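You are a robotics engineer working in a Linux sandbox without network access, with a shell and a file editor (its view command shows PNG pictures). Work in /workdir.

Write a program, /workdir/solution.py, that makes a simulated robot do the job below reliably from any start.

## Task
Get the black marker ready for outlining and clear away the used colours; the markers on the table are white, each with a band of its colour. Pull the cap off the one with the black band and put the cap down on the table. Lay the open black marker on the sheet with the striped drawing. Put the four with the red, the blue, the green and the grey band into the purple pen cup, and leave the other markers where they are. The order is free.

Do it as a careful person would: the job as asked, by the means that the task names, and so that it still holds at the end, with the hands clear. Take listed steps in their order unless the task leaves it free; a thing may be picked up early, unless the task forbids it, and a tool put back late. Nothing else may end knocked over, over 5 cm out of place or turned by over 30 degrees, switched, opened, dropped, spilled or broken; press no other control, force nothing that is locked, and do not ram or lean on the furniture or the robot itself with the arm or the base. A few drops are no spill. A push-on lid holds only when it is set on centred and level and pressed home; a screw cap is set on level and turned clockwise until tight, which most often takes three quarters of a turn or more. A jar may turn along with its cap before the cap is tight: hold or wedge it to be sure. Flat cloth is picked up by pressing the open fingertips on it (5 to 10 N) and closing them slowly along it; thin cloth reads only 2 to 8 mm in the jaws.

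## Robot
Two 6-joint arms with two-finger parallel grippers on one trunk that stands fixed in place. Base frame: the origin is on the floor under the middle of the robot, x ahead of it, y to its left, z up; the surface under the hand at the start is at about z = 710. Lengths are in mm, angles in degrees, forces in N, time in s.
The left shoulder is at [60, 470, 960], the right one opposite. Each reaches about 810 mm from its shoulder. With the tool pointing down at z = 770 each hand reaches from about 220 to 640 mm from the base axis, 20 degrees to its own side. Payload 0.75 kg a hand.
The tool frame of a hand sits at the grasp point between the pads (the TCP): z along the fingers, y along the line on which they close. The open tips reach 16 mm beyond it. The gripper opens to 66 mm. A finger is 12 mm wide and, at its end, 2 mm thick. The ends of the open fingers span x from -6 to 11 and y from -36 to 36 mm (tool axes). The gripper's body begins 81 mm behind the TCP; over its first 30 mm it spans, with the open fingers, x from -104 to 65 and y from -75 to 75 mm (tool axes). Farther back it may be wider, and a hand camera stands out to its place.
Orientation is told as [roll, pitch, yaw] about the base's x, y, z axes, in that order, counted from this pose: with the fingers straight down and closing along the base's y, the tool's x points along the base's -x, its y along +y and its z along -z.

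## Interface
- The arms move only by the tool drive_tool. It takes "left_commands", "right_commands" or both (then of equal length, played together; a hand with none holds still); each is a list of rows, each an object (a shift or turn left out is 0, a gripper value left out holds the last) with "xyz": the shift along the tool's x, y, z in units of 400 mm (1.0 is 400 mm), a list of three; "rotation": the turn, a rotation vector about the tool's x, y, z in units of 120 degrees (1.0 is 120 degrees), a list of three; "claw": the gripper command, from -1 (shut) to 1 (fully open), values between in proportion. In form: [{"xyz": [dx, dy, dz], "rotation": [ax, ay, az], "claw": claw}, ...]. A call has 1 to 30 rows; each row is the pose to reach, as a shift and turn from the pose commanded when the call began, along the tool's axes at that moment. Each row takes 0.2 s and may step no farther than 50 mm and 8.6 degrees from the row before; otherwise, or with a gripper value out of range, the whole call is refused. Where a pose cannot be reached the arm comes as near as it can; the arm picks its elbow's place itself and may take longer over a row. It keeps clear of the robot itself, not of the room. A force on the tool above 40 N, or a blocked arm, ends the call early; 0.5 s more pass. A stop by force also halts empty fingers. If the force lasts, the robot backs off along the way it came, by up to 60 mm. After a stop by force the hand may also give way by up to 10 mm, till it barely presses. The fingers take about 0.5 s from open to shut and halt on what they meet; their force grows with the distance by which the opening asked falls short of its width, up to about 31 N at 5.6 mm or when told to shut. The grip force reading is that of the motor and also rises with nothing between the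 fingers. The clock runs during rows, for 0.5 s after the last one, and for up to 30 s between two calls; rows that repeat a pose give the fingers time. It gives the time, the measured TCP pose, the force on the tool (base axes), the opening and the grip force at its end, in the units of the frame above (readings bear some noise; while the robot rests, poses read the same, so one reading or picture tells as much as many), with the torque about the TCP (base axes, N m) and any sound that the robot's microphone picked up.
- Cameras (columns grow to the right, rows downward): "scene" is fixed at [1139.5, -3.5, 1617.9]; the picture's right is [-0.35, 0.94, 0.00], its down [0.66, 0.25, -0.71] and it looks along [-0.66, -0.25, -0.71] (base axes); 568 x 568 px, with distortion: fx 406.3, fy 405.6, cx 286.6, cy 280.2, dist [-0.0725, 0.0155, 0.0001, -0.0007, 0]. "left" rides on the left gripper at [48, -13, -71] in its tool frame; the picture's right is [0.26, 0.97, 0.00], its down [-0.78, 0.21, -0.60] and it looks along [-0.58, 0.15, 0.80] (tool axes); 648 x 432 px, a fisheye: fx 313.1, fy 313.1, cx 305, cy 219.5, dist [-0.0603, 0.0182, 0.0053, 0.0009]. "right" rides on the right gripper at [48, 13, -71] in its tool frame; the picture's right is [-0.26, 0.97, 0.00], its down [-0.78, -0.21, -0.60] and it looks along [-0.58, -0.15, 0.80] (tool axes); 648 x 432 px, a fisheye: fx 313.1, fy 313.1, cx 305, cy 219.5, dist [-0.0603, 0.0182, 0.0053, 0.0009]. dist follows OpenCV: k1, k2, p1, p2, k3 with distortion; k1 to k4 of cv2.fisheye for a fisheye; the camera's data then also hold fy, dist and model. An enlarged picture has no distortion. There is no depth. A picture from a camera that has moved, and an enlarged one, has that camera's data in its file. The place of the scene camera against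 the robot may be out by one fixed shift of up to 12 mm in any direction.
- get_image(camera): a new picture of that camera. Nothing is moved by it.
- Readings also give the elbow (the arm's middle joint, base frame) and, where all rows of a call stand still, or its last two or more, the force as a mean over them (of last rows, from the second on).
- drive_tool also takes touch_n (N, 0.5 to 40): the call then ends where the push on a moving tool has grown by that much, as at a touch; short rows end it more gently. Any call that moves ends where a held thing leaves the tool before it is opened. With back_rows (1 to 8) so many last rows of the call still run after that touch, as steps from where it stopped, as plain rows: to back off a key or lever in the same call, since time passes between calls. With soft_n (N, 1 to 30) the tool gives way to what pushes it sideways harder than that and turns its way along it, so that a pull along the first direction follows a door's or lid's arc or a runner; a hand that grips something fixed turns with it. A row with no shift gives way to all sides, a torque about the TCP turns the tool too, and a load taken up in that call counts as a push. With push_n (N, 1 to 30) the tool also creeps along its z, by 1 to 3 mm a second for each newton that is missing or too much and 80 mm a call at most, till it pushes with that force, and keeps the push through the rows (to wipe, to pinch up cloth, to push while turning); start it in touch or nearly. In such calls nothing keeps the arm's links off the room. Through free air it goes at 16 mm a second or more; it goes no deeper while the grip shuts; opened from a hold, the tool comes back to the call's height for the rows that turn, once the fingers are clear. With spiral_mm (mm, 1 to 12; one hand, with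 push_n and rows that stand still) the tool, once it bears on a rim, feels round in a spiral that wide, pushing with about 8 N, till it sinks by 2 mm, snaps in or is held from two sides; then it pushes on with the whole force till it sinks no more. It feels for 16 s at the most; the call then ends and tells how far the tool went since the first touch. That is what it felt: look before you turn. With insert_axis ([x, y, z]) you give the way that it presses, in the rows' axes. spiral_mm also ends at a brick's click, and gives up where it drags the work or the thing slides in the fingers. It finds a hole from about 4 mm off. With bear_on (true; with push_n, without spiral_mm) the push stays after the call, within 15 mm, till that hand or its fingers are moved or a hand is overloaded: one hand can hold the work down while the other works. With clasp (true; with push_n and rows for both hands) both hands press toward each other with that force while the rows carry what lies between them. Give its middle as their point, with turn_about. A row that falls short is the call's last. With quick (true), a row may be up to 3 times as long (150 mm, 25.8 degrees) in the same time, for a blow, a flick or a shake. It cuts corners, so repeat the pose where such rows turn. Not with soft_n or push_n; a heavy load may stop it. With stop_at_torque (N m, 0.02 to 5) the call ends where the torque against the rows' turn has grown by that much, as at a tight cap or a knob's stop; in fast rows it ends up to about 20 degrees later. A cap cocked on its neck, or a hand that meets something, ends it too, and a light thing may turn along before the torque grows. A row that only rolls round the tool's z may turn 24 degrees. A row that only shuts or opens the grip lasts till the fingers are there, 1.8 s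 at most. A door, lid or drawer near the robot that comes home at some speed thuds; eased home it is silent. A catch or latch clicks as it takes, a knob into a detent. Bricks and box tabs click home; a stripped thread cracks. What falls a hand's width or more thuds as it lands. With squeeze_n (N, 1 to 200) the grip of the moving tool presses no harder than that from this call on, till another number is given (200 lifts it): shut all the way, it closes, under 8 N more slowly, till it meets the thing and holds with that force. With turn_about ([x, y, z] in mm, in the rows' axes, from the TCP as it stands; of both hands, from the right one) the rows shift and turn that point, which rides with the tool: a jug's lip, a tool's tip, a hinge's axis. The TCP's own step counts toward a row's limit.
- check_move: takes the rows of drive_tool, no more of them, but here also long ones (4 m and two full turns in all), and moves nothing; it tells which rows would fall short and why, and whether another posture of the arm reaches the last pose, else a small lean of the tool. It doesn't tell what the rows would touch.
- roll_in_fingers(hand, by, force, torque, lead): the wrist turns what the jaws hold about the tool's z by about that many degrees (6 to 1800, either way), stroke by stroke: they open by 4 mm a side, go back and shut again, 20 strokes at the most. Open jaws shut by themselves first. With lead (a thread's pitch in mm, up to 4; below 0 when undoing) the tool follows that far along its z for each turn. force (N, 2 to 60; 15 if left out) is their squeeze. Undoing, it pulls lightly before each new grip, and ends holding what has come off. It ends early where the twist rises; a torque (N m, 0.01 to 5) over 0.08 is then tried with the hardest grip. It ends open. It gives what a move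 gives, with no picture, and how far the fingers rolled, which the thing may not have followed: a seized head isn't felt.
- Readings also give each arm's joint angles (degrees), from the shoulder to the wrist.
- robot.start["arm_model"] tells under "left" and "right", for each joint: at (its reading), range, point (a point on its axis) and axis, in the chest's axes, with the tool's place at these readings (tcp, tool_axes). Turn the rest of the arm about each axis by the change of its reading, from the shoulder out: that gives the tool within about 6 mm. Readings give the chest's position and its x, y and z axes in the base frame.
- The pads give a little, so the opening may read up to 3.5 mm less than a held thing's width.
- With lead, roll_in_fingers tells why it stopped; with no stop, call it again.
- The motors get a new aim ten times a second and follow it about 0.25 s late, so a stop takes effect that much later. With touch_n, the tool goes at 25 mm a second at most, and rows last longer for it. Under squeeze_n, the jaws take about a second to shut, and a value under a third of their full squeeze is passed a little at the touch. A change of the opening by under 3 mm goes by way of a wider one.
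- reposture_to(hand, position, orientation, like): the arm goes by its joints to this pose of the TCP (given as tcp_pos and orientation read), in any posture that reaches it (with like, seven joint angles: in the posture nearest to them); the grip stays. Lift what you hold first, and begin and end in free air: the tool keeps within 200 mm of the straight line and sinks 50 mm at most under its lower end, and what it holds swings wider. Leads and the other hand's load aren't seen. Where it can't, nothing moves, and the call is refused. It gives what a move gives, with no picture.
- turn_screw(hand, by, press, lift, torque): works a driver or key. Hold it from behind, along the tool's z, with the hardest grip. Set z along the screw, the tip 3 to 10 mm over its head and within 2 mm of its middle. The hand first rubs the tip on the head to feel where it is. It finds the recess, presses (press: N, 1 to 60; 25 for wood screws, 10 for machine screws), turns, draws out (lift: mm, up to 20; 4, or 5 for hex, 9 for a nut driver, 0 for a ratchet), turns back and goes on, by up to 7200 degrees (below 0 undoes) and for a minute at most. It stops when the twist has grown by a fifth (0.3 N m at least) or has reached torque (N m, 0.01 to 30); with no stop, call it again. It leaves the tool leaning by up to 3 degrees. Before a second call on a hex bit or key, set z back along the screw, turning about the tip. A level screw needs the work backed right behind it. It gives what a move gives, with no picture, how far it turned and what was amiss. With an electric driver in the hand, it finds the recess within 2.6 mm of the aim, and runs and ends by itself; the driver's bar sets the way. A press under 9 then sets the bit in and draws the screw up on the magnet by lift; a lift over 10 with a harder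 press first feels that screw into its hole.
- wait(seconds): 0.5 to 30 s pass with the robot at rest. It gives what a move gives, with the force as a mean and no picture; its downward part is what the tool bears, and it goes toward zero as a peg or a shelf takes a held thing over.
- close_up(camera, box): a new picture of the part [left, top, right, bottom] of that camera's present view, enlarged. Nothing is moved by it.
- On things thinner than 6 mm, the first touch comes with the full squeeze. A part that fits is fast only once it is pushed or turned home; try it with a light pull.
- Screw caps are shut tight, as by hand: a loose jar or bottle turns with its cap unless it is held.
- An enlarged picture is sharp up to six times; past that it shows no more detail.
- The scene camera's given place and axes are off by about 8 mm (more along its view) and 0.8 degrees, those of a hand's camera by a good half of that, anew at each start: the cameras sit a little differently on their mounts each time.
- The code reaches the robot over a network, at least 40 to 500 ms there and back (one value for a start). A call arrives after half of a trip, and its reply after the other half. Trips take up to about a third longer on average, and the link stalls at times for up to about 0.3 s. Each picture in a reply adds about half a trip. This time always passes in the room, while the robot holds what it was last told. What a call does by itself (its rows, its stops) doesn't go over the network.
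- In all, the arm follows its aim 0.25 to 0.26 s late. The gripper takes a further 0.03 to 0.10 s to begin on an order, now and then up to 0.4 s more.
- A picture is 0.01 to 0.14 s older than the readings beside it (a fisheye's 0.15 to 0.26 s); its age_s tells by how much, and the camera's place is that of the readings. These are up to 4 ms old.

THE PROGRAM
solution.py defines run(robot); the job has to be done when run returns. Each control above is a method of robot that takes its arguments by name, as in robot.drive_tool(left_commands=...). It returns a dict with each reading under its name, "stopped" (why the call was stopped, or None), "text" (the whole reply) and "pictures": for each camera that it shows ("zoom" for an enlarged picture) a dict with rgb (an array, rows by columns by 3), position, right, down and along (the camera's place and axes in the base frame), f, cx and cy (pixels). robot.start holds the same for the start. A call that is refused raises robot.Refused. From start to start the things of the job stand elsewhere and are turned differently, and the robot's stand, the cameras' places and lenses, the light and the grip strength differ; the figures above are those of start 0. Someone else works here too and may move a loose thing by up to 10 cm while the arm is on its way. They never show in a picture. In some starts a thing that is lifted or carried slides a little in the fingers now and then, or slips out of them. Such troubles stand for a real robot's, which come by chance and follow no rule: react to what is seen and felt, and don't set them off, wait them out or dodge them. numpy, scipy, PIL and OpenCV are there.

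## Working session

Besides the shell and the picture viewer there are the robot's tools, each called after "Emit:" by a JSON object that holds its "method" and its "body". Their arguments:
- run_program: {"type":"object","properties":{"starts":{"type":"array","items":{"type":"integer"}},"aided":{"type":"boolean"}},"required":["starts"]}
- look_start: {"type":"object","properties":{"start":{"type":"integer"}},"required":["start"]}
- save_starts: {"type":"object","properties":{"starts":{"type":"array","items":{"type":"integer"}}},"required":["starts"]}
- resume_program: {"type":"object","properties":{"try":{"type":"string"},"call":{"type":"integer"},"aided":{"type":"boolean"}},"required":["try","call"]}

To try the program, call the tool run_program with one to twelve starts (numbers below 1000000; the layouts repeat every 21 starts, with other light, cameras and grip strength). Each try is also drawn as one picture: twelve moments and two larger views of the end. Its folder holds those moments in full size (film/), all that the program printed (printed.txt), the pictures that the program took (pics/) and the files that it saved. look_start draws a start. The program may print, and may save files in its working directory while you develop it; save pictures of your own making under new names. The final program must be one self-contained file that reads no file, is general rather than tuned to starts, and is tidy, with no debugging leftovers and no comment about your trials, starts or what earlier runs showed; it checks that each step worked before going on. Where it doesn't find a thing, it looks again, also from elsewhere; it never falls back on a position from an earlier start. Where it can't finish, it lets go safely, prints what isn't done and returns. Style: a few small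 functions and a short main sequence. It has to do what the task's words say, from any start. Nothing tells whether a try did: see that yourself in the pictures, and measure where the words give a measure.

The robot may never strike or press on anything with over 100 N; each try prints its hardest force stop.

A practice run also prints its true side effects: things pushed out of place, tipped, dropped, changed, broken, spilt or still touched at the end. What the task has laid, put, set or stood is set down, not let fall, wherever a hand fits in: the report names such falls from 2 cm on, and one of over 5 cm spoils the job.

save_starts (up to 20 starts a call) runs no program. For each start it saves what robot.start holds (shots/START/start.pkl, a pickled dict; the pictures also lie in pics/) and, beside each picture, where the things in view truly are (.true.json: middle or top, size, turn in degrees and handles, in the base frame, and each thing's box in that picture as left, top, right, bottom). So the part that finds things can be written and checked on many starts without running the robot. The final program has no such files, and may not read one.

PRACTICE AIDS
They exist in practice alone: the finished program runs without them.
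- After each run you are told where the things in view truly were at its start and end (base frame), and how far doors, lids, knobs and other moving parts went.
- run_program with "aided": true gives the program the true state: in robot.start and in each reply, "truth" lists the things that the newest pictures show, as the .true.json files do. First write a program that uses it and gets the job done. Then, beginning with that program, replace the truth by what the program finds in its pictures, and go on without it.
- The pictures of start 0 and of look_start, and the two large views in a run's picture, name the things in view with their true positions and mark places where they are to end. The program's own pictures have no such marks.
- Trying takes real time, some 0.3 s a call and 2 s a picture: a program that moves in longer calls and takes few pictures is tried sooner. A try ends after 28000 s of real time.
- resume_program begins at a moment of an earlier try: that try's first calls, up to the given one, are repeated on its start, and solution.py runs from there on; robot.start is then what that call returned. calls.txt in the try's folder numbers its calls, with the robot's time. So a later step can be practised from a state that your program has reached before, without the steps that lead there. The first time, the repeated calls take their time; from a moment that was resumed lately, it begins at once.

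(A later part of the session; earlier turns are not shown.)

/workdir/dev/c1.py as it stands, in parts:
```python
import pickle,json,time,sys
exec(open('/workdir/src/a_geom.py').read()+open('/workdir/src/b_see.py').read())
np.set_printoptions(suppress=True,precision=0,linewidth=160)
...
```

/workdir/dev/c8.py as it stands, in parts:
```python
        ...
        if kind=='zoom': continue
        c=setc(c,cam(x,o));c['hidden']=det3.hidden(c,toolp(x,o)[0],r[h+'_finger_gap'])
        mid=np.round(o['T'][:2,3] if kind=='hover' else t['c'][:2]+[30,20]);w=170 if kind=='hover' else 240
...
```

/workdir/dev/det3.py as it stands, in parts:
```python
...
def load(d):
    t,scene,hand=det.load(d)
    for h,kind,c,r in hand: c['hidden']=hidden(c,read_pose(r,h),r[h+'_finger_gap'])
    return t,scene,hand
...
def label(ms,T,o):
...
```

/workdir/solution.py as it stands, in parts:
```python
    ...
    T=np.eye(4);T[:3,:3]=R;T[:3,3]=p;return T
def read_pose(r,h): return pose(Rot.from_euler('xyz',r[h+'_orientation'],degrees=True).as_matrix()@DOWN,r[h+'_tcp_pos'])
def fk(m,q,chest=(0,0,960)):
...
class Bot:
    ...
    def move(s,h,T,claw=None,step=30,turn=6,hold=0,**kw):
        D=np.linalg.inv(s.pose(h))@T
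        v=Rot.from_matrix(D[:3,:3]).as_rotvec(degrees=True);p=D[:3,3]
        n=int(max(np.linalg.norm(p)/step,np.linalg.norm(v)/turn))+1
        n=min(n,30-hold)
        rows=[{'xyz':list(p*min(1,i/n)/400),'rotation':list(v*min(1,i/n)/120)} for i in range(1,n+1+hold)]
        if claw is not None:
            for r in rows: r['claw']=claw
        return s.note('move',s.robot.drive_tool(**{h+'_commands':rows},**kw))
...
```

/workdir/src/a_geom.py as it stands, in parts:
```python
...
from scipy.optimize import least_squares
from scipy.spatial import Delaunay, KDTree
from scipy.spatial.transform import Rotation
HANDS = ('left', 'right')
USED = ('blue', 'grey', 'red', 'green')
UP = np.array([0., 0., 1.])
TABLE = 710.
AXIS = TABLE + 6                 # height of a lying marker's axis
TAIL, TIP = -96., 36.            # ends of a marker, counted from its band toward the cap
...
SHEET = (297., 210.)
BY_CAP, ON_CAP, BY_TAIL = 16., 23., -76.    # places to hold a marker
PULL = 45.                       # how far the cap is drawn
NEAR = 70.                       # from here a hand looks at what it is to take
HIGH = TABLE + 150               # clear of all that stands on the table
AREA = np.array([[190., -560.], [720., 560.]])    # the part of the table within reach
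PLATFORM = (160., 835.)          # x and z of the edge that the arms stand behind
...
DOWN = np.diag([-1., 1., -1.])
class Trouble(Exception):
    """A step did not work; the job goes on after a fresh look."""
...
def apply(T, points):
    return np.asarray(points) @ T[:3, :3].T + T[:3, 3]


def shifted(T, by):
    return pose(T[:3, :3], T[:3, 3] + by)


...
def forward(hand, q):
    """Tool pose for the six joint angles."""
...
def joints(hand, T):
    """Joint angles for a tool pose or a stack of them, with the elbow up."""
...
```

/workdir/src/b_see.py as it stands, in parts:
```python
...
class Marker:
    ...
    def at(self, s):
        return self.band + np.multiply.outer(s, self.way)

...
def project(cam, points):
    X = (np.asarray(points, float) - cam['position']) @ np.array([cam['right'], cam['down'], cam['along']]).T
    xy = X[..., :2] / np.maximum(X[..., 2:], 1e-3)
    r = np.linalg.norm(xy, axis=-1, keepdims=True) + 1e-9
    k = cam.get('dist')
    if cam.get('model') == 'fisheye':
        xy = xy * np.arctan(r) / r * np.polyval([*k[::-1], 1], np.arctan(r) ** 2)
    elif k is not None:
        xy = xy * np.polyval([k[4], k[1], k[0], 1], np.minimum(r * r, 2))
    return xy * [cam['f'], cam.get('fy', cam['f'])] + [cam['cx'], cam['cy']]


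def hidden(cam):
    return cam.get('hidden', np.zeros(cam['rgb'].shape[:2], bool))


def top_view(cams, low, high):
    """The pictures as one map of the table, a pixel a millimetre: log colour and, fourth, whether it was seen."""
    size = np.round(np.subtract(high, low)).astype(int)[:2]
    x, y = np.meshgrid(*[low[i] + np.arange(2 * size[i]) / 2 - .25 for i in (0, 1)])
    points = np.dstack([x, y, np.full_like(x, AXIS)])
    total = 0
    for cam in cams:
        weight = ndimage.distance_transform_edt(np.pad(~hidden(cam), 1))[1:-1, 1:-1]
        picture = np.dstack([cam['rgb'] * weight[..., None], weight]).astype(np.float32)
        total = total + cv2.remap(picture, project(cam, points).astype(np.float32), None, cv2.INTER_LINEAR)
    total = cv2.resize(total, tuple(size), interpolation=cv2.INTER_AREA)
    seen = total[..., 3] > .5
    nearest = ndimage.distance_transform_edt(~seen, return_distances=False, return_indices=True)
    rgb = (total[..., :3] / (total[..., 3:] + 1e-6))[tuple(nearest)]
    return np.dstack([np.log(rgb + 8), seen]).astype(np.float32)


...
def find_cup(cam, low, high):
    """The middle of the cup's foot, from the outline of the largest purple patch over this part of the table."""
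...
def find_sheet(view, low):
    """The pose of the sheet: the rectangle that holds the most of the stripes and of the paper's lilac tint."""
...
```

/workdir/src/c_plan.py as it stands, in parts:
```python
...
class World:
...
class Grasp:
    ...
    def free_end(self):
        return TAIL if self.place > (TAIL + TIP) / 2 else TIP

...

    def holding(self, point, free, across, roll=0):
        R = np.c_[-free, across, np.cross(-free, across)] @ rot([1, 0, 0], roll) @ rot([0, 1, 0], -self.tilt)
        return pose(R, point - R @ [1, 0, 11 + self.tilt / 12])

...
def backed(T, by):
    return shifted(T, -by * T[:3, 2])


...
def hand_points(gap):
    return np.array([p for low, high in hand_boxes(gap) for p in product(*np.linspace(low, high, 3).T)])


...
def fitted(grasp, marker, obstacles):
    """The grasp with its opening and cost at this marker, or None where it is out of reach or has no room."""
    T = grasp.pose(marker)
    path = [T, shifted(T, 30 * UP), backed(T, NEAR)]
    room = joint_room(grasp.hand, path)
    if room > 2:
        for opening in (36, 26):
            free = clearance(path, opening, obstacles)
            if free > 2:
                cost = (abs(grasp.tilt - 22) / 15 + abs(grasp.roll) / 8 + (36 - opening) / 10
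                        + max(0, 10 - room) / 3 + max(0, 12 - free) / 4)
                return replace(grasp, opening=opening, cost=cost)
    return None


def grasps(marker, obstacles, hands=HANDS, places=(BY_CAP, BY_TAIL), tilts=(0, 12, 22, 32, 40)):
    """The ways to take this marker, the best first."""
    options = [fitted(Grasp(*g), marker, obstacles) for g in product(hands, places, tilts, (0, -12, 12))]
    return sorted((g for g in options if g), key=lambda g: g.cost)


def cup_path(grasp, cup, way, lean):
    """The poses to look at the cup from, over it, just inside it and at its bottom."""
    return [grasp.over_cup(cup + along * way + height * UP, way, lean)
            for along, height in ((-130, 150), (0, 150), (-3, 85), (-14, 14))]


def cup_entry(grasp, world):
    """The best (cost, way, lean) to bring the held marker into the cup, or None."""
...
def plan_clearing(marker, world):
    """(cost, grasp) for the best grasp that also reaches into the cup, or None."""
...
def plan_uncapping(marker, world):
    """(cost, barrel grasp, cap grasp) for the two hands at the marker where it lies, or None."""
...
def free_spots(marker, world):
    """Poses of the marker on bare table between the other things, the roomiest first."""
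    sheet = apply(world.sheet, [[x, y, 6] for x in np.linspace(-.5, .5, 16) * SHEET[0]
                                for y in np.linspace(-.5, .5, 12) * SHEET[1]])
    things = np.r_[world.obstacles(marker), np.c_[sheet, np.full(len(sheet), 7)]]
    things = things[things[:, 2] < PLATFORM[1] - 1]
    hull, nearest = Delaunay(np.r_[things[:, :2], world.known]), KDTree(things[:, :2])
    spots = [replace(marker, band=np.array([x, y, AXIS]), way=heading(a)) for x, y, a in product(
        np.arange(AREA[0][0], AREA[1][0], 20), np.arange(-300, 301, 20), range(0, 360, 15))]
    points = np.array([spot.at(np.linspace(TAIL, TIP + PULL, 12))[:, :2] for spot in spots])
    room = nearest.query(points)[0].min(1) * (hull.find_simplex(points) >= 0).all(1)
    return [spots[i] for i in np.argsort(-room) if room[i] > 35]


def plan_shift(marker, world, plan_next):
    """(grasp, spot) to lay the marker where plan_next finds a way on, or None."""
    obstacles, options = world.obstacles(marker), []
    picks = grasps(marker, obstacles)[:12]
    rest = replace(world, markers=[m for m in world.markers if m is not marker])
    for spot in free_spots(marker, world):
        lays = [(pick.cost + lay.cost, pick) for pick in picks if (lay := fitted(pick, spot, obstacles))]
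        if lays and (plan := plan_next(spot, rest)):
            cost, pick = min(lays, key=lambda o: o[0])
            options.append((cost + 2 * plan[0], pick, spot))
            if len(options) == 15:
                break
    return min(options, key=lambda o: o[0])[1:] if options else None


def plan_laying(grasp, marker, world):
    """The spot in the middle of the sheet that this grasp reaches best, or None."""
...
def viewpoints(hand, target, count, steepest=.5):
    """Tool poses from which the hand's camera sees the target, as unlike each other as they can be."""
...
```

```bash
cd /workdir/src; python3 - <<'E'
s=open('a_geom.py').read()
s=s.replace("Delaunay, KDTree","ConvexHull, KDTree").replace("BY_CAP, ON_CAP, BY_TAIL = 16., 23., -76.    # places to hold a marker","BY_CAP, BY_TAIL, BY_MIDDLE = 21., -76., (-20., -40.)    # places to hold a marker")
open('a_geom.py','w').write(s)
s=open('c_plan.py').read()
s=s.replace("ON_CAP","BY_CAP")
s=s.replace("""    def holding(self""","""    def look_pose(self, marker):
        end = replace(self, place=BY_CAP if self.free_end() == TAIL else BY_TAIL)
        return backed(end.pose(marker), NEAR)

    def holding(self""")
s=s.replace("path = [T, shifted(T, 30 * UP), backed(T, NEAR)]","path = [T, shifted(T, 30 * UP), grasp.look_pose(marker)]")
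s=s.replace("for opening in (36, 26):","for opening in (36, 26) if abs(grasp.roll) < 15 else (26,):")
s=s.replace("(0, -12, 12))]","(0, -12, 12, -22, 22))]")
s=s.replace("abs(grasp.roll) / 8","(grasp.roll / 11) ** 2")
s=s.replace("picks = grasps(marker, obstacles)[:12]","picks = grasps(marker, obstacles, places=(BY_CAP, BY_TAIL, *BY_MIDDLE))[:20]")
s=s.replace("hull, nearest = Delaunay(np.r_[things[:, :2], world.known]), KDTree(things[:, :2])","edges = ConvexHull(np.r_[things[:, :2], world.known]).equations")
s=s.replace("""    room = nearest.query(points)[0].min(1) * (hull.find_simplex(points) >= 0).all(1)
    return [spots[i] for i in np.argsort(-room) if room[i] > 35]""","""    inside = -(points @ edges[:, :2].T + edges[:, 2]).max((1, 2))
    room = np.minimum(KDTree(things[:, :2]).query(points)[0].min(1), inside + 10)
    return [spots[i] for i in np.argsort(-room) if room[i] > 35]""")
open('c_plan.py','w').write(s)
E
cat > d_act.py <<'E'
# ---------------------------------------------------------------- the robot

def camera_pose(cam):
    return pose(np.c_[cam['right'], cam['down'], cam['along']], cam['position'])


def placed(cam, T):
    return dict(cam, right=T[:3, 0], down=T[:3, 1], along=T[:3, 2], position=T[:3, 3])


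def nudge(x):
    return pose(Rotation.from_rotvec(x[3:], degrees=True).as_matrix(), x[:3])


class Arm:
    """One arm in true poses: its errors are six joint offsets and the shift and turn of its camera."""

    def __init__(self, robot, hand, readings):
        self.robot, self.hand, self.readings = robot, hand, readings
        self.errors = np.zeros(12)
        self.held = None             # the grasp, and the marker as it lay

    def read(self, name):
        return self.readings[f'{self.hand}_{name}']

    def read_pose(self):
        R = Rotation.from_euler('xyz', self.read('orientation'), degrees=True).as_matrix()
        return pose(R @ DOWN, self.read('tcp_pos'))

    def pose(self):
        return forward(self.hand, joints(self.hand, self.read_pose()) + self.errors[:6])

    def holds(self):
        return 6 < self.read('finger_gap') < 17

    def drive(self, rows):
        reply = self.robot.drive_tool(**{f'{self.hand}_commands': rows})
        self.readings.update(reply)
        if self.held and not self.holds():
            self.held = None
            raise Trouble(f'the marker slipped out of the {self.hand} hand')
        if reply['stopped']:
            raise Trouble(f'the {self.hand} arm stopped: {reply["stopped"]}')

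    def follow(self, path):
        """Go through these poses from where the hand is, in rows that are short enough."""
        def step(A, B):
            D = np.linalg.inv(A) @ B
            return np.r_[D[:3, 3], Rotation.from_matrix(D[:3, :3]).as_rotvec(degrees=True)]
        poses = [self.read_pose()]
        for T in path:
            start = poses[-1]
            d = step(start, forward(self.hand, joints(self.hand, T) - self.errors[:6]))
            n = int(max(np.linalg.norm(d[:3]) / 35, np.linalg.norm(d[3:]) / 7)) + 1
            poses += [start @ nudge(d * i / n) for i in range(1, n + 1)]
        for i in range(0, len(poses) - 1, 20):
            steps = [step(poses[i], T) for T in poses[i + 1:i + 21]]
            self.drive([{'xyz': list(d[:3] / 400), 'rotation': list(d[3:] / 120)} for d in steps])

    def settle(self, T, within=2.):
        for _ in range(4):
            self.follow([T])
            if np.linalg.norm(self.pose()[:3, 3] - T[:3, 3]) < within:
                return
        if np.linalg.norm(self.pose()[:3, 3] - T[:3, 3]) > within + 6:
            raise Trouble(f'the {self.hand} hand did not get to its place')

    def travel(self, T, cup=None):
        """Go by the joints and high over the table; with the cup's place given, high only near the cup."""
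        body = hand_points(self.read('finger_gap'))
        if self.held:
            grasp, marker = self.held
            body = np.r_[body, apply(np.linalg.inv(grasp.pose(marker)), marker.points())]

        def above(P):
            points = apply(P, body)
            away = 0 if cup is None else np.linalg.norm(points[:, :2] - cup[:2], axis=1) - 160
            floor = HIGH - np.clip(np.minimum(away, points[:, 0] - PLATFORM[0] - 40), 0, 100)
            return shifted(P, max(0, (floor - points[:, 2]).max()) * UP)
        first, last = joints(self.hand, above(self.pose())), joints(self.hand, above(T))
        n = int(np.abs(last - first).sum() / 7) + 2
        self.follow([above(forward(self.hand, q)) for q in np.linspace(first, last, n)])
        self.settle(T, 6.)

    def jaws(self, opening):
        start = self.read('finger_gap')
        self.drive([{'claw': float(np.clip(gap / 33 - 1, -1, 1))} for gap in np.linspace(start, opening, 5)[1:]])

    def park(self):
        """Fold the arm back over the platform, out of the scene camera's view of the table."""
        inward = -70 if self.hand == 'left' else 70
        T = forward(self.hand, [inward, -30, 115, 0, 85, 0])
        if np.linalg.norm(self.pose()[:3, 3] - T[:3, 3]) > 30:
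            self.travel(T)

    def picture(self, box=None):
        """A picture from the hand's camera at its true place, with the fingers marked as hidden."""
        if box is None:
            cam = self.robot.get_image(camera=self.hand)['pictures'][self.hand]
        else:
            cam = self.robot.close_up(camera=self.hand, box=box)['pictures']['zoom']
        T = self.pose()
        cam = placed(cam, T @ nudge(self.errors[6:]) @ np.linalg.inv(self.read_pose()) @ camera_pose(cam))
        mask = np.zeros(cam['rgb'].shape[:2], np.uint8)
        for side, back in product((-1, 1), range(0, 88, 8)):
            corners = [[1 + a * (6 + .3 * d), side * (self.read('finger_gap') / 2 + b * min(2 + .36 * d, 24)), 17 - d]
                       for a, b, d in product((-1, 1), (0, 1), (back, back + 8))]
            outline = np.clip(project(cam, apply(T, corners)), -9999, 9999).astype(np.int32)
            cv2.fillConvexPoly(mask, cv2.convexHull(outline), 1)
        cam['hidden'] = cv2.dilate(mask, np.ones((25, 25))) > 0
        if box is None:
            v, u = np.indices(mask.shape)
            cam['hidden'] |= np.hypot(u - cam['cx'], v - cam['cy']) > .98 * cam['f']
        return cam


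class Scene:
    """The fixed camera; its errors are a shift and a turn."""

    def __init__(self, robot):
        self.robot, self.errors = robot, np.zeros(6)

    def corrected(self, cam):
        T = camera_pose(cam)
        return placed(cam, pose(nudge(self.errors)[:3, :3] @ T[:3, :3], T[:3, 3] + self.errors[:3]))

    def picture(self):
        return self.corrected(self.robot.get_image(camera='scene')['pictures']['scene'])

    def table(self):
        """A whole picture, and a map of the table made from enlarged parts of it."""
        whole, parts = self.picture(), []
        tile = (AREA[1] - AREA[0]) / [2, 4]
        for index in product(range(2), range(4)):
            corners = project(whole, [[*(AREA[0] + np.add(index, c) * tile), AXIS] for c in product((0, 1), (0, 1))])
            middle, half = (corners.min(0) + corners.max(0)) / 2, np.ptp(corners, axis=0).max() / 2 + 3
            box = np.clip([middle - half, middle + half], 0, np.array(whole['rgb'].shape[1::-1]) - 1).astype(int)
            if (box[1] - box[0]).min() > 30:
                parts.append(self.robot.close_up(camera='scene', box=box.ravel().tolist())['pictures']['zoom'])
        return whole, top_view([self.corrected(cam) for cam in parts], *AREA)


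# ---------------------------------------------------------------- calibration

def features(view):
    """Places and descriptors of the details that lie flat on the table, which leaves out the cup."""
    magenta = cv2.blur(view[..., [0, 2]].mean(2) - view[..., 1], (21, 21)) > .25
    usable = cv2.erode(np.uint8(view[..., 3]), np.ones((9, 9))) > cv2.dilate(np.uint8(magenta), np.ones((21, 21)))
    grey = np.uint8(np.clip(np.exp(view[..., :3]).mean(2), 0, 255))
    keys, descriptors = cv2.SIFT_create(contrastThreshold=.012).detectAndCompute(grey, np.uint8(usable))
    return np.array([[*(key.pt + AREA[0]), AXIS] for key in keys]), descriptors


def matched(first, second):
    """The places of the same details in two maps."""
    if min(len(first[0]), len(second[0])) > 10:
        pairs = [(first[0][m.queryIdx], second[0][m.trainIdx])
                 for m, other in cv2.BFMatcher().knnMatch(first[1], second[1], k=2) if m.distance < .8 * other.distance]
        pairs = np.array([(a, b) for a, b in pairs if np.linalg.norm(a - b) < 130])
        if len(pairs) > 10:
            agree = cv2.estimateAffine2D(pairs[:, 0, :2].copy(), pairs[:, 1, :2].copy(), ransacReprojThreshold=3)[1]
            if agree is not None and agree.sum() > 10:
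                return pairs[agree.ravel() > 0]
    return np.zeros((0, 2, 3))


def fit_errors(sights, eye):
    """The errors of the scene camera and both arms under which all saw the details at the same places."""
    def landing(origin, ways):
        return (origin + ways * (TABLE + 2 - origin[2]) / ways[:, 2:])[:, :2]

    def misfit(x):
        errors, parts = dict(zip(HANDS, x[6:].reshape(2, 12))), []
        for hand, T, camera, pairs in sights:
            true = forward(hand, joints(hand, T) + errors[hand][:6]) @ nudge(errors[hand][6:]) @ np.linalg.inv(T)
            origin = apply(true, camera)
            parts.append(landing(origin, apply(true, pairs[:, 0]) - origin)
                         - landing(eye + x[:3], (pairs[:, 1] - eye) @ nudge(x[:6])[:3, :3].T))
        return np.r_[np.concatenate(parts).ravel(), 2 * x / usual]
    usual = np.r_[np.repeat([8, .8], 3), np.tile(np.repeat([.7, 2, 4.5, .4], 3), 2)]
    fit = least_squares(misfit, np.zeros(30), loss='soft_l1', x_scale=usual)
    return fit.x, np.abs(fit.fun).mean()


def calibrate(scene, arms):
    """Let both hands and the scene camera look at the same details, and take out their errors."""
    whole, view = scene.table()
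    after = features(view)
    for _ in range(3):
        before, sights = after, []
        for arm in arms.values():
            for T in viewpoints(arm.hand, np.median(before[0], axis=0), 7):
                arm.travel(T)
                cam = arm.picture([130, 0, 480, 300])
                pairs = matched(features(top_view([cam], *AREA)), before)
                if len(pairs):
                    sights.append((arm.hand, arm.pose(), cam['position'], pairs))
            arm.park()
        after = features(scene.table()[1])
        again = matched(before, after)
        still = len(again) > len(before[0]) / 4 and np.abs(again[:, 0] - again[:, 1]).mean() < 1
        if still and all(sum(sight[0] == hand for sight in sights) >= 3 for hand in HANDS):
            errors, misfit = fit_errors(sights, whole['position'])
            note('calibration', errors, misfit, [len(s[3]) for s in sights], np.median(before[0], axis=0), len(again), len(before[0]))
            if misfit < 1:
                scene.errors, arms['left'].errors, arms['right'].errors = np.split(errors, [6, 18])
                return True
    return False


E
cat > e_job.py <<'E'
# ---------------------------------------------------------------- handling

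def look_around(arm, middle):
    """The markers that the hand's camera sees round this place."""
    cam, low = arm.picture(), np.round(middle[:2]) - 190
    return find_markers(top_view([cam], low, low + 380), low, cam['position']), cam


def sight(arm, grasp, marker, world):
    """Bring the hand near the marker, and return the marker as the hand sees it from there."""
    T = grasp.look_pose(marker)
    arm.jaws(66)
    arm.travel(T)
    seen = [m for m in look_around(arm, marker.at(-30))[0] if m.colour == marker.colour]
    note('sight', marker.colour, grasp, [(m.band - marker.band, np.degrees(np.cross(marker.way, m.way)[2])) for m in seen])
    for m in seen:
        if np.linalg.norm(m.band - marker.band) < 15 and m.way @ marker.way > .985:
            return m
    raise Trouble(f'the {marker.colour} marker is not where it was')


def reach(arm, grasp, marker):
    """Set the open fingers down round the marker."""
    T = grasp.pose(marker)
    arm.jaws(grasp.opening)
    arm.settle(shifted(T, 30 * UP), 3.)
    arm.settle(shifted(T, 16 * UP))
    arm.follow([shifted(T, 5 * UP)])
    arm.follow([shifted(T, -2 * UP)])
    note('reach', arm.pose()[:3, 3] - T[:3, 3], arm.read('force'))
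    if arm.pose()[2, 3] > T[2, 3] + 2:
        arm.follow([shifted(T, -1 * UP)])
        note('reach', arm.pose()[:3, 3] - T[:3, 3], arm.read('force'))


def grip(arm, grasp, marker):
    arm.jaws(0)
    note('grip', arm.read('finger_gap'), arm.read('grip_force'), arm.pose()[:3, 3] - grasp.pose(marker)[:3, 3])
    if not arm.holds():
        raise Trouble(f'the {arm.hand} hand did not get the {marker.colour} marker')
    arm.held = grasp, marker


def rise(arm, by=45):
    arm.follow([shifted(arm.pose(), by * UP)])


def pick(arm, grasp, marker, world):
    marker = sight(arm, grasp, marker, world)
    reach(arm, grasp, marker)
    grip(arm, grasp, marker)
    arm.follow([shifted(grasp.pose(marker), 30 * UP), grasp.look_pose(marker)])


def let_go(arm):
    arm.held = None
    arm.jaws(28)
    rise(arm)


def lay(arm, spot, world):
    """Set the held marker down at this spot."""
    grasp = arm.held[0]
    T = grasp.pose(spot)
    arm.travel(grasp.look_pose(spot), world.cup)
    arm.settle(shifted(T, 30 * UP), 3.)
    arm.follow([shifted(T, 10 * UP)])
    arm.follow([T])
    note('lay', arm.pose()[:3, 3] - T[:3, 3], arm.read('force'))
    let_go(arm)


def put_in_cup(arm, world):
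    """Stand the held marker in the cup."""
    grasp = arm.held[0]
    for _ in range(3):
        entry = cup_entry(grasp, world)
        if entry is None:
            break
        arm.travel(cup_path(grasp, world.cup, *entry[1:])[0], world.cup)
        cup = find_cup(arm.picture(), *AREA)
        note('cup', entry, None if cup is None else cup - world.cup)
        if cup is None:
            break
        moved, world.cup = np.linalg.norm(cup - world.cup) > 15, np.r_[cup[:2], TABLE]
        if not moved:
            _, over, inside, bottom = cup_path(grasp, world.cup, *entry[1:])
            arm.settle(over)
            snap(arm, 'over')
            arm.follow([inside])
            for share in np.linspace(0, 1, 6)[1:]:
                T = shifted(inside, share * (bottom - inside)[:3, 3])
                arm.follow([T])
                note('down', arm.pose()[:3, 3] - T[:3, 3], arm.read('force'))
            snap(arm, 'in')
            arm.held = None
            arm.jaws(30)
            arm.follow([shifted(backed(arm.pose(), 35), 15 * UP)])
            snap(arm, 'out')
            return
    raise Trouble('the cup is not in sight or not within reach')


def pull_cap(arms, barrel, cap, marker, world):
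    """Hold the marker down by its tail, draw the cap off with the other hand and leave it on the table."""
    work = [(arms[grasp.hand], grasp) for grasp in (barrel, cap)]
    seen = [sight(arm, grasp, marker, world) for arm, grasp in work]
    for (arm, grasp), m in zip(work, seen):
        reach(arm, grasp, m)
    for (arm, grasp), m in zip(work, seen):
        grip(arm, grasp, m)
    puller, start = arms[cap.hand], cap.pose(seen[1])
    snap(puller, 'grip')
    for s in np.linspace(0, PULL, 7)[1:]:
        puller.follow([shifted(start, s * marker.way + 2 * UP)])
        note('pull', puller.pose()[:3, 3] - start[:3, 3], puller.read('force'), arms[barrel.hand].pose()[:3, 3] - barrel.pose(seen[0])[:3, 3], puller.read('finger_gap'), arms[barrel.hand].read('finger_gap'))
    snap(puller, 'pulled')
    world.caps.append(marker.at(BY_CAP + PULL))
    let_go(puller)
    puller.park()
    rise(arms[barrel.hand])


# ---------------------------------------------------------------- the job

def survey(scene, arms, old):
    """What lies where, as the scene camera sees it with the arms out of the way."""
    for arm in arms.values():
        arm.park()
    whole, view = scene.table()
    markers = find_markers(view, AREA[0], whole['position'])
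    known = np.concatenate([old.known] + [m.points()[:, :2] for m in markers])
    return World(markers, find_cup(whole, *AREA), find_sheet(view, AREA[0]), old.caps, known)


def search(arms, world, colour):
    """Look for a marker with the hands' cameras, first round the cup, which may hide it."""
    places = [np.array([x, y, AXIS]) for x, y in product((290, 430, 570), range(-420, 421, 140))]
    for place in sorted(places, key=lambda p: np.linalg.norm(p - world.cup - [-100, 60, 0])):
        arm = arms['left' if place[1] > 0 else 'right']
        for T in viewpoints(arm.hand, place, 2, .85):
            arm.travel(T)
            for marker in look_around(arm, place)[0]:
                if marker.colour == colour:
                    world.markers.append(marker)
                    return marker
        arm.park()
    raise Trouble(f'the {colour} marker is nowhere to be seen')


def shift(arms, marker, world, plan_next):
    """Lay the marker at a free spot from which the job can go on."""
    plan = plan_shift(marker, world, plan_next)
    if plan is None:
        raise Trouble(f'the {marker.colour} marker lies out of reach')
    grasp, spot = plan
    note('shift', spot)
    pick(arms[grasp.hand], grasp, marker, world)
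    lay(arms[grasp.hand], spot, world)


def run(robot):
    readings = dict(robot.start)
    scene, arms = Scene(robot), {hand: Arm(robot, hand, readings) for hand in HANDS}
    for arm in arms.values():
        arm.park()
    calibrate(scene, arms)
    world, todo = World([], known=np.zeros((0, 2))), [*USED, 'black']
    for _ in range(10):
        if not todo:
            break
        world = survey(scene, arms, world)
        note('world', [(m.colour, m.band[:2]) for m in world.markers], world.cup)
        colour = todo[0]
        try:
            marker = world.marker(colour) or search(arms, world, colour)
            if colour != 'black':
                plan = plan_clearing(marker, world)
                if plan is None:
                    shift(arms, marker, world, plan_clearing)
                    continue
                pick(arms[plan[1].hand], plan[1], marker, world)
                put_in_cup(arms[plan[1].hand], world)
            else:
                plan = plan_uncapping(marker, world)
                if plan is None:
                    shift(arms, marker, world, plan_uncapping)
                    continue
                pull_cap(arms, *plan[1:], marker, world)
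                lay(arms[plan[1].hand], plan_laying(plan[1], marker, world), world)
                snap(arms[plan[1].hand], 'laid')
            todo.pop(0)
        except Trouble as trouble:
            print(trouble)
            for arm in arms.values():
                if arm.held:
                    lay(arm, arm.held[1], world)
                elif arm.pose()[2, 3] < HIGH:
                    let_go(arm)
    world = survey(scene, arms, world)
    note('world', [(m.colour, m.band[:2]) for m in world.markers], world.cup)
E
cat > z_debug.py <<'E'


# ---- debug only
import pickle, traceback
np.set_printoptions(suppress=True, precision=1, linewidth=200)
LOG, VIEWS, CLOCK = [], [], {}
def note(*a):
    LOG.append(f"[{CLOCK['r'].n} {CLOCK['r'].t:.0f}s] " + ' '.join(str(x) for x in a).replace('array', '').replace('np.float64', ''))
def snap(arm, name):
    if SNAPS:
        c = arm.picture(); s = CLOCK['r'].get_image(camera='scene')['pictures']['scene']
        u, v = np.clip(project(s, arm.pose()[:3, 3] - [0, 0, 30]), 50, 517).astype(int)
        z = CLOCK['r'].close_up(camera='scene', box=[int(u - 50), int(v - 50), int(u + 50), int(v + 50)])['pictures']['zoom']
        cv2.imwrite(f"snap_{CLOCK['r'].n:03d}_{name}.jpg", np.hstack([c['rgb'], cv2.resize(z['rgb'], (432, 432))])[..., ::-1])
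class Spy:
    def __init__(s, r): s.r, s.start, s.Refused, s.n, s.t = r, r.start, r.Refused, 0, 0
    def __getattr__(s, k):
        def f(**kw):
            s.n += 1; r = getattr(s.r, k)(**kw); s.t = r.get('time_s', s.t)
            if r.get('stopped'): note('STOPPED', r['text'][:400])
            for key in r:
                if 'sound' in key or 'hear' in key: note('SOUND', key, r[key])
            return r
        return f
_find, _run, _print = find_markers, run, print
def find_markers(view, low, eye):
    out = _find(view, low, eye)
    VIEWS.append((CLOCK['r'].n, cv2.imencode('.png', np.uint8(np.clip(np.dstack([np.exp(view[..., :3]) - 7.5, view[..., 3] * 255]), 0, 255)))[1], low, eye, [(m.colour, m.band, m.way) for m in out]))
    return out
def print(*a):
    note('PRINT', *a); _print(f"[{CLOCK['r'].n}]", *a)
def run(robot):
    CLOCK['r'] = Spy(robot)
    try: _run(CLOCK['r'])
    except Exception: _print(traceback.format_exc()[-900:])
    open('notes.txt', 'w').write('\n'.join(LOG) + '\n'); pickle.dump(VIEWS, open('views.pkl', 'wb'))
E
cat > /workdir/build.sh <<'E'
#!/bin/bash
# usage: build.sh [snaps|plain]
cd /workdir/src
cat a_geom.py b_see.py c_plan.py d_act.py e_job.py z_debug.py > ../solution.py
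if [ "$1" = snaps ]; then echo "SNAPS = True" >> ../solution.py; else echo "SNAPS = False" >> ../solution.py; fi
python3 -c "import ast;ast.parse(open('../solution.py').read())"
E
chmod +x /workdir/build.sh; /workdir/build.sh snaps; cd ../dev; python3 d1.py | cut -c1-210 | grep -E "NONE|shift|black" | head -40
```

```text
     black r21/t0/r0/o36 [310.  40.] [ -0. -10.] c4.5 l-76/t40/r0/o36 r21/t32/r0/o36 lay None 8s
     black r-76/t22/r0/o36 [310. 160.] [ 3. 10.] c9.8 r-76/t32/r-12/o36 l21/t40/r-22/o26 lay [ 0. 10.] 4s
     black r-76/t22/r0/o36 [430.  20.] [5. 9.] c7.0 r-76/t32/r-12/o36 l21/t32/r0/o36 lay [ 0. 10.] 3s
     black r-76/t22/r0/o36 [310. 200.] [ 3. 10.] c9.5 r-76/t32/r0/o36 l21/t40/r-22/o26 lay [ 0. 10.] 3s
4 cup [392. 176.] m [408. -33.] | blue l21/t32/r0/o36 a0 l15 c3.8 | grey l-76/t22/r12/o36 a0 l15 c3.8 | red shift l-20/t12/r0/o36 [290.  40.] | green l21/t22/r12/o36 a0 l15 c1.2
     black r-76/t22/r0/o36 [310. 200.] [ 3. 10.] c5.9 r-76/t32/r0/o36 l21/t40/r0/o26 lay [ 0. 10.] 9s
     black r-40/t0/r0/o36 [370. -40.] [  3. -10.] c10.2 l-76/t40/r-22/o26 r21/t32/r0/o36 lay None 6s
     black NONE 6s
     black r-76/t22/r0/o36 [310. 200.] [ 3. 10.] c5.0 r-76/t32/r0/o36 l21/t40/r0/o36 lay [ 0. 10.] 3s
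     black r-76/t22/r0/o36 [330. 140.] [ 0. 10.] c3.1 r-76/t32/r0/o36 l21/t40/r0/o36 lay [ 0. 10.] 3s
9 cup [398.  94.] m [408. -83.] | blue r21/t22/r0/o36 a15 l15 c3.3 | grey r21/t22/r12/o36 a15 l15 c1.8 | red shift r-76/t0/r0/o36 [310.   0.] | green l21/t22/r0/o36 a0 l15 c1.2
     black r-76/t22/r0/o36 [310. 100.] [ 0. 10.] c4.4 r-76/t32/r0/o36 l21/t40/r0/o36 lay [ 0. 10.] 5s
     black r-76/t22/r0/o36 [330. 120.] [ 0. 10.] c1.3 r-76/t32/r0/o36 l21/t32/r0/o36 lay [ 0. 10.] 3s
     black r-76/t22/r0/o36 [310.  80.] [ 0. 10.] c10.1 r-76/t40/r0/o36 l21/t40/r-22/o26 lay [ 0. 10.] 3s
     black r-76/t22/r0/o36 [330. 140.] [ 0. 10.] c2.2 r-76/t32/r0/o36 l21/t40/r0/o36 lay [ 0. 10.] 3s
     black r-76/t22/r0/o36 [310. 140.] [ 3. 10.] c4.2 r-76/t32/r-12/o36 l21/t40/r0/o36 lay [ 0. 10.] 4s
     black NONE 4s
     black r-20/t0/r0/o36 [330.   0.] [  3. -10.] c3.5 l-76/t40/r0/o36 r21/t32/r0/o36 lay None 4s
     black r-76/t22/r0/o36 [490. -20.] [-3. 10.] c2.5 r-76/t32/r0/o36 l21/t32/r0/o36 lay [ 0. 10.] 3s
     black r-76/t22/r0/o36 [330. 120.] [ 0. 10.] c4.9 r-76/t32/r0/o36 l21/t40/r0/o26 lay [ 0. 10.] 8s
     black r-76/t22/r0/o36 [330. 120.] [ 0. 10.] c1.9 r-76/t32/r0/o36 l21/t40/r0/o36 lay [ 0. 10.] 3s
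19 cup [305.  87.] m [408. -83.] | blue r21/t22/r0/o36 a105 l15 c4.3 | grey l-76/t40/r0/o36 a0 l15 c2.0 | red shift l-76/t0/r-12/o36 [490.   0.] | green l21/t22/r0/o36 a-90 l15 c2.2
     black r-76/t22/r0/o36 [490. -20.] [-3. 10.] c2.5 r-76/t32/r0/o36 l21/t32/r0/o36 lay [ 0. 10.] 4s
     black r-76/t22/r0/o36 [330. 140.] [ 0. 10.] c1.9 r-76/t32/r0/o36 l21/t40/r0/o36 lay [ 0. 10.] 4s
```

```bash
cd /workdir/dev; cat > d2.py <<'E'
from c1 import *
V=[v for v in pickle.load(open('/tmp/V.pkl','rb')) if v[1]=='scene'];tiles=[]
for s,kind,v,low,eye,T in V:
    v=v.astype(np.float32)
    sm=cv2.GaussianBlur(v[...,:3],(0,0),2)
    g=cv2.morphologyEx(sm,cv2.MORPH_GRADIENT,np.ones((5,5))).max(2)
    room=ndimage.distance_transform_edt((g<.05)*(v[...,3]>0))
    lab,n=ndimage.label(room>14)
    im=np.uint8(np.clip(np.dstack([g*2000]*3),0,255));im[lab>0]=(np.random.default_rng(1).integers(40,200,(n+1,3)))[lab[lab>0]]
    tiles.append(cv2.resize(im,None,fx=.62,fy=.62,interpolation=cv2.INTER_AREA))
cv2.imwrite('/tmp/o.png',np.vstack([np.hstack(tiles[k:k+4]) for k in (0,4)])[...,::-1])
E
python3 d2.py
```

```text
(no output)
```

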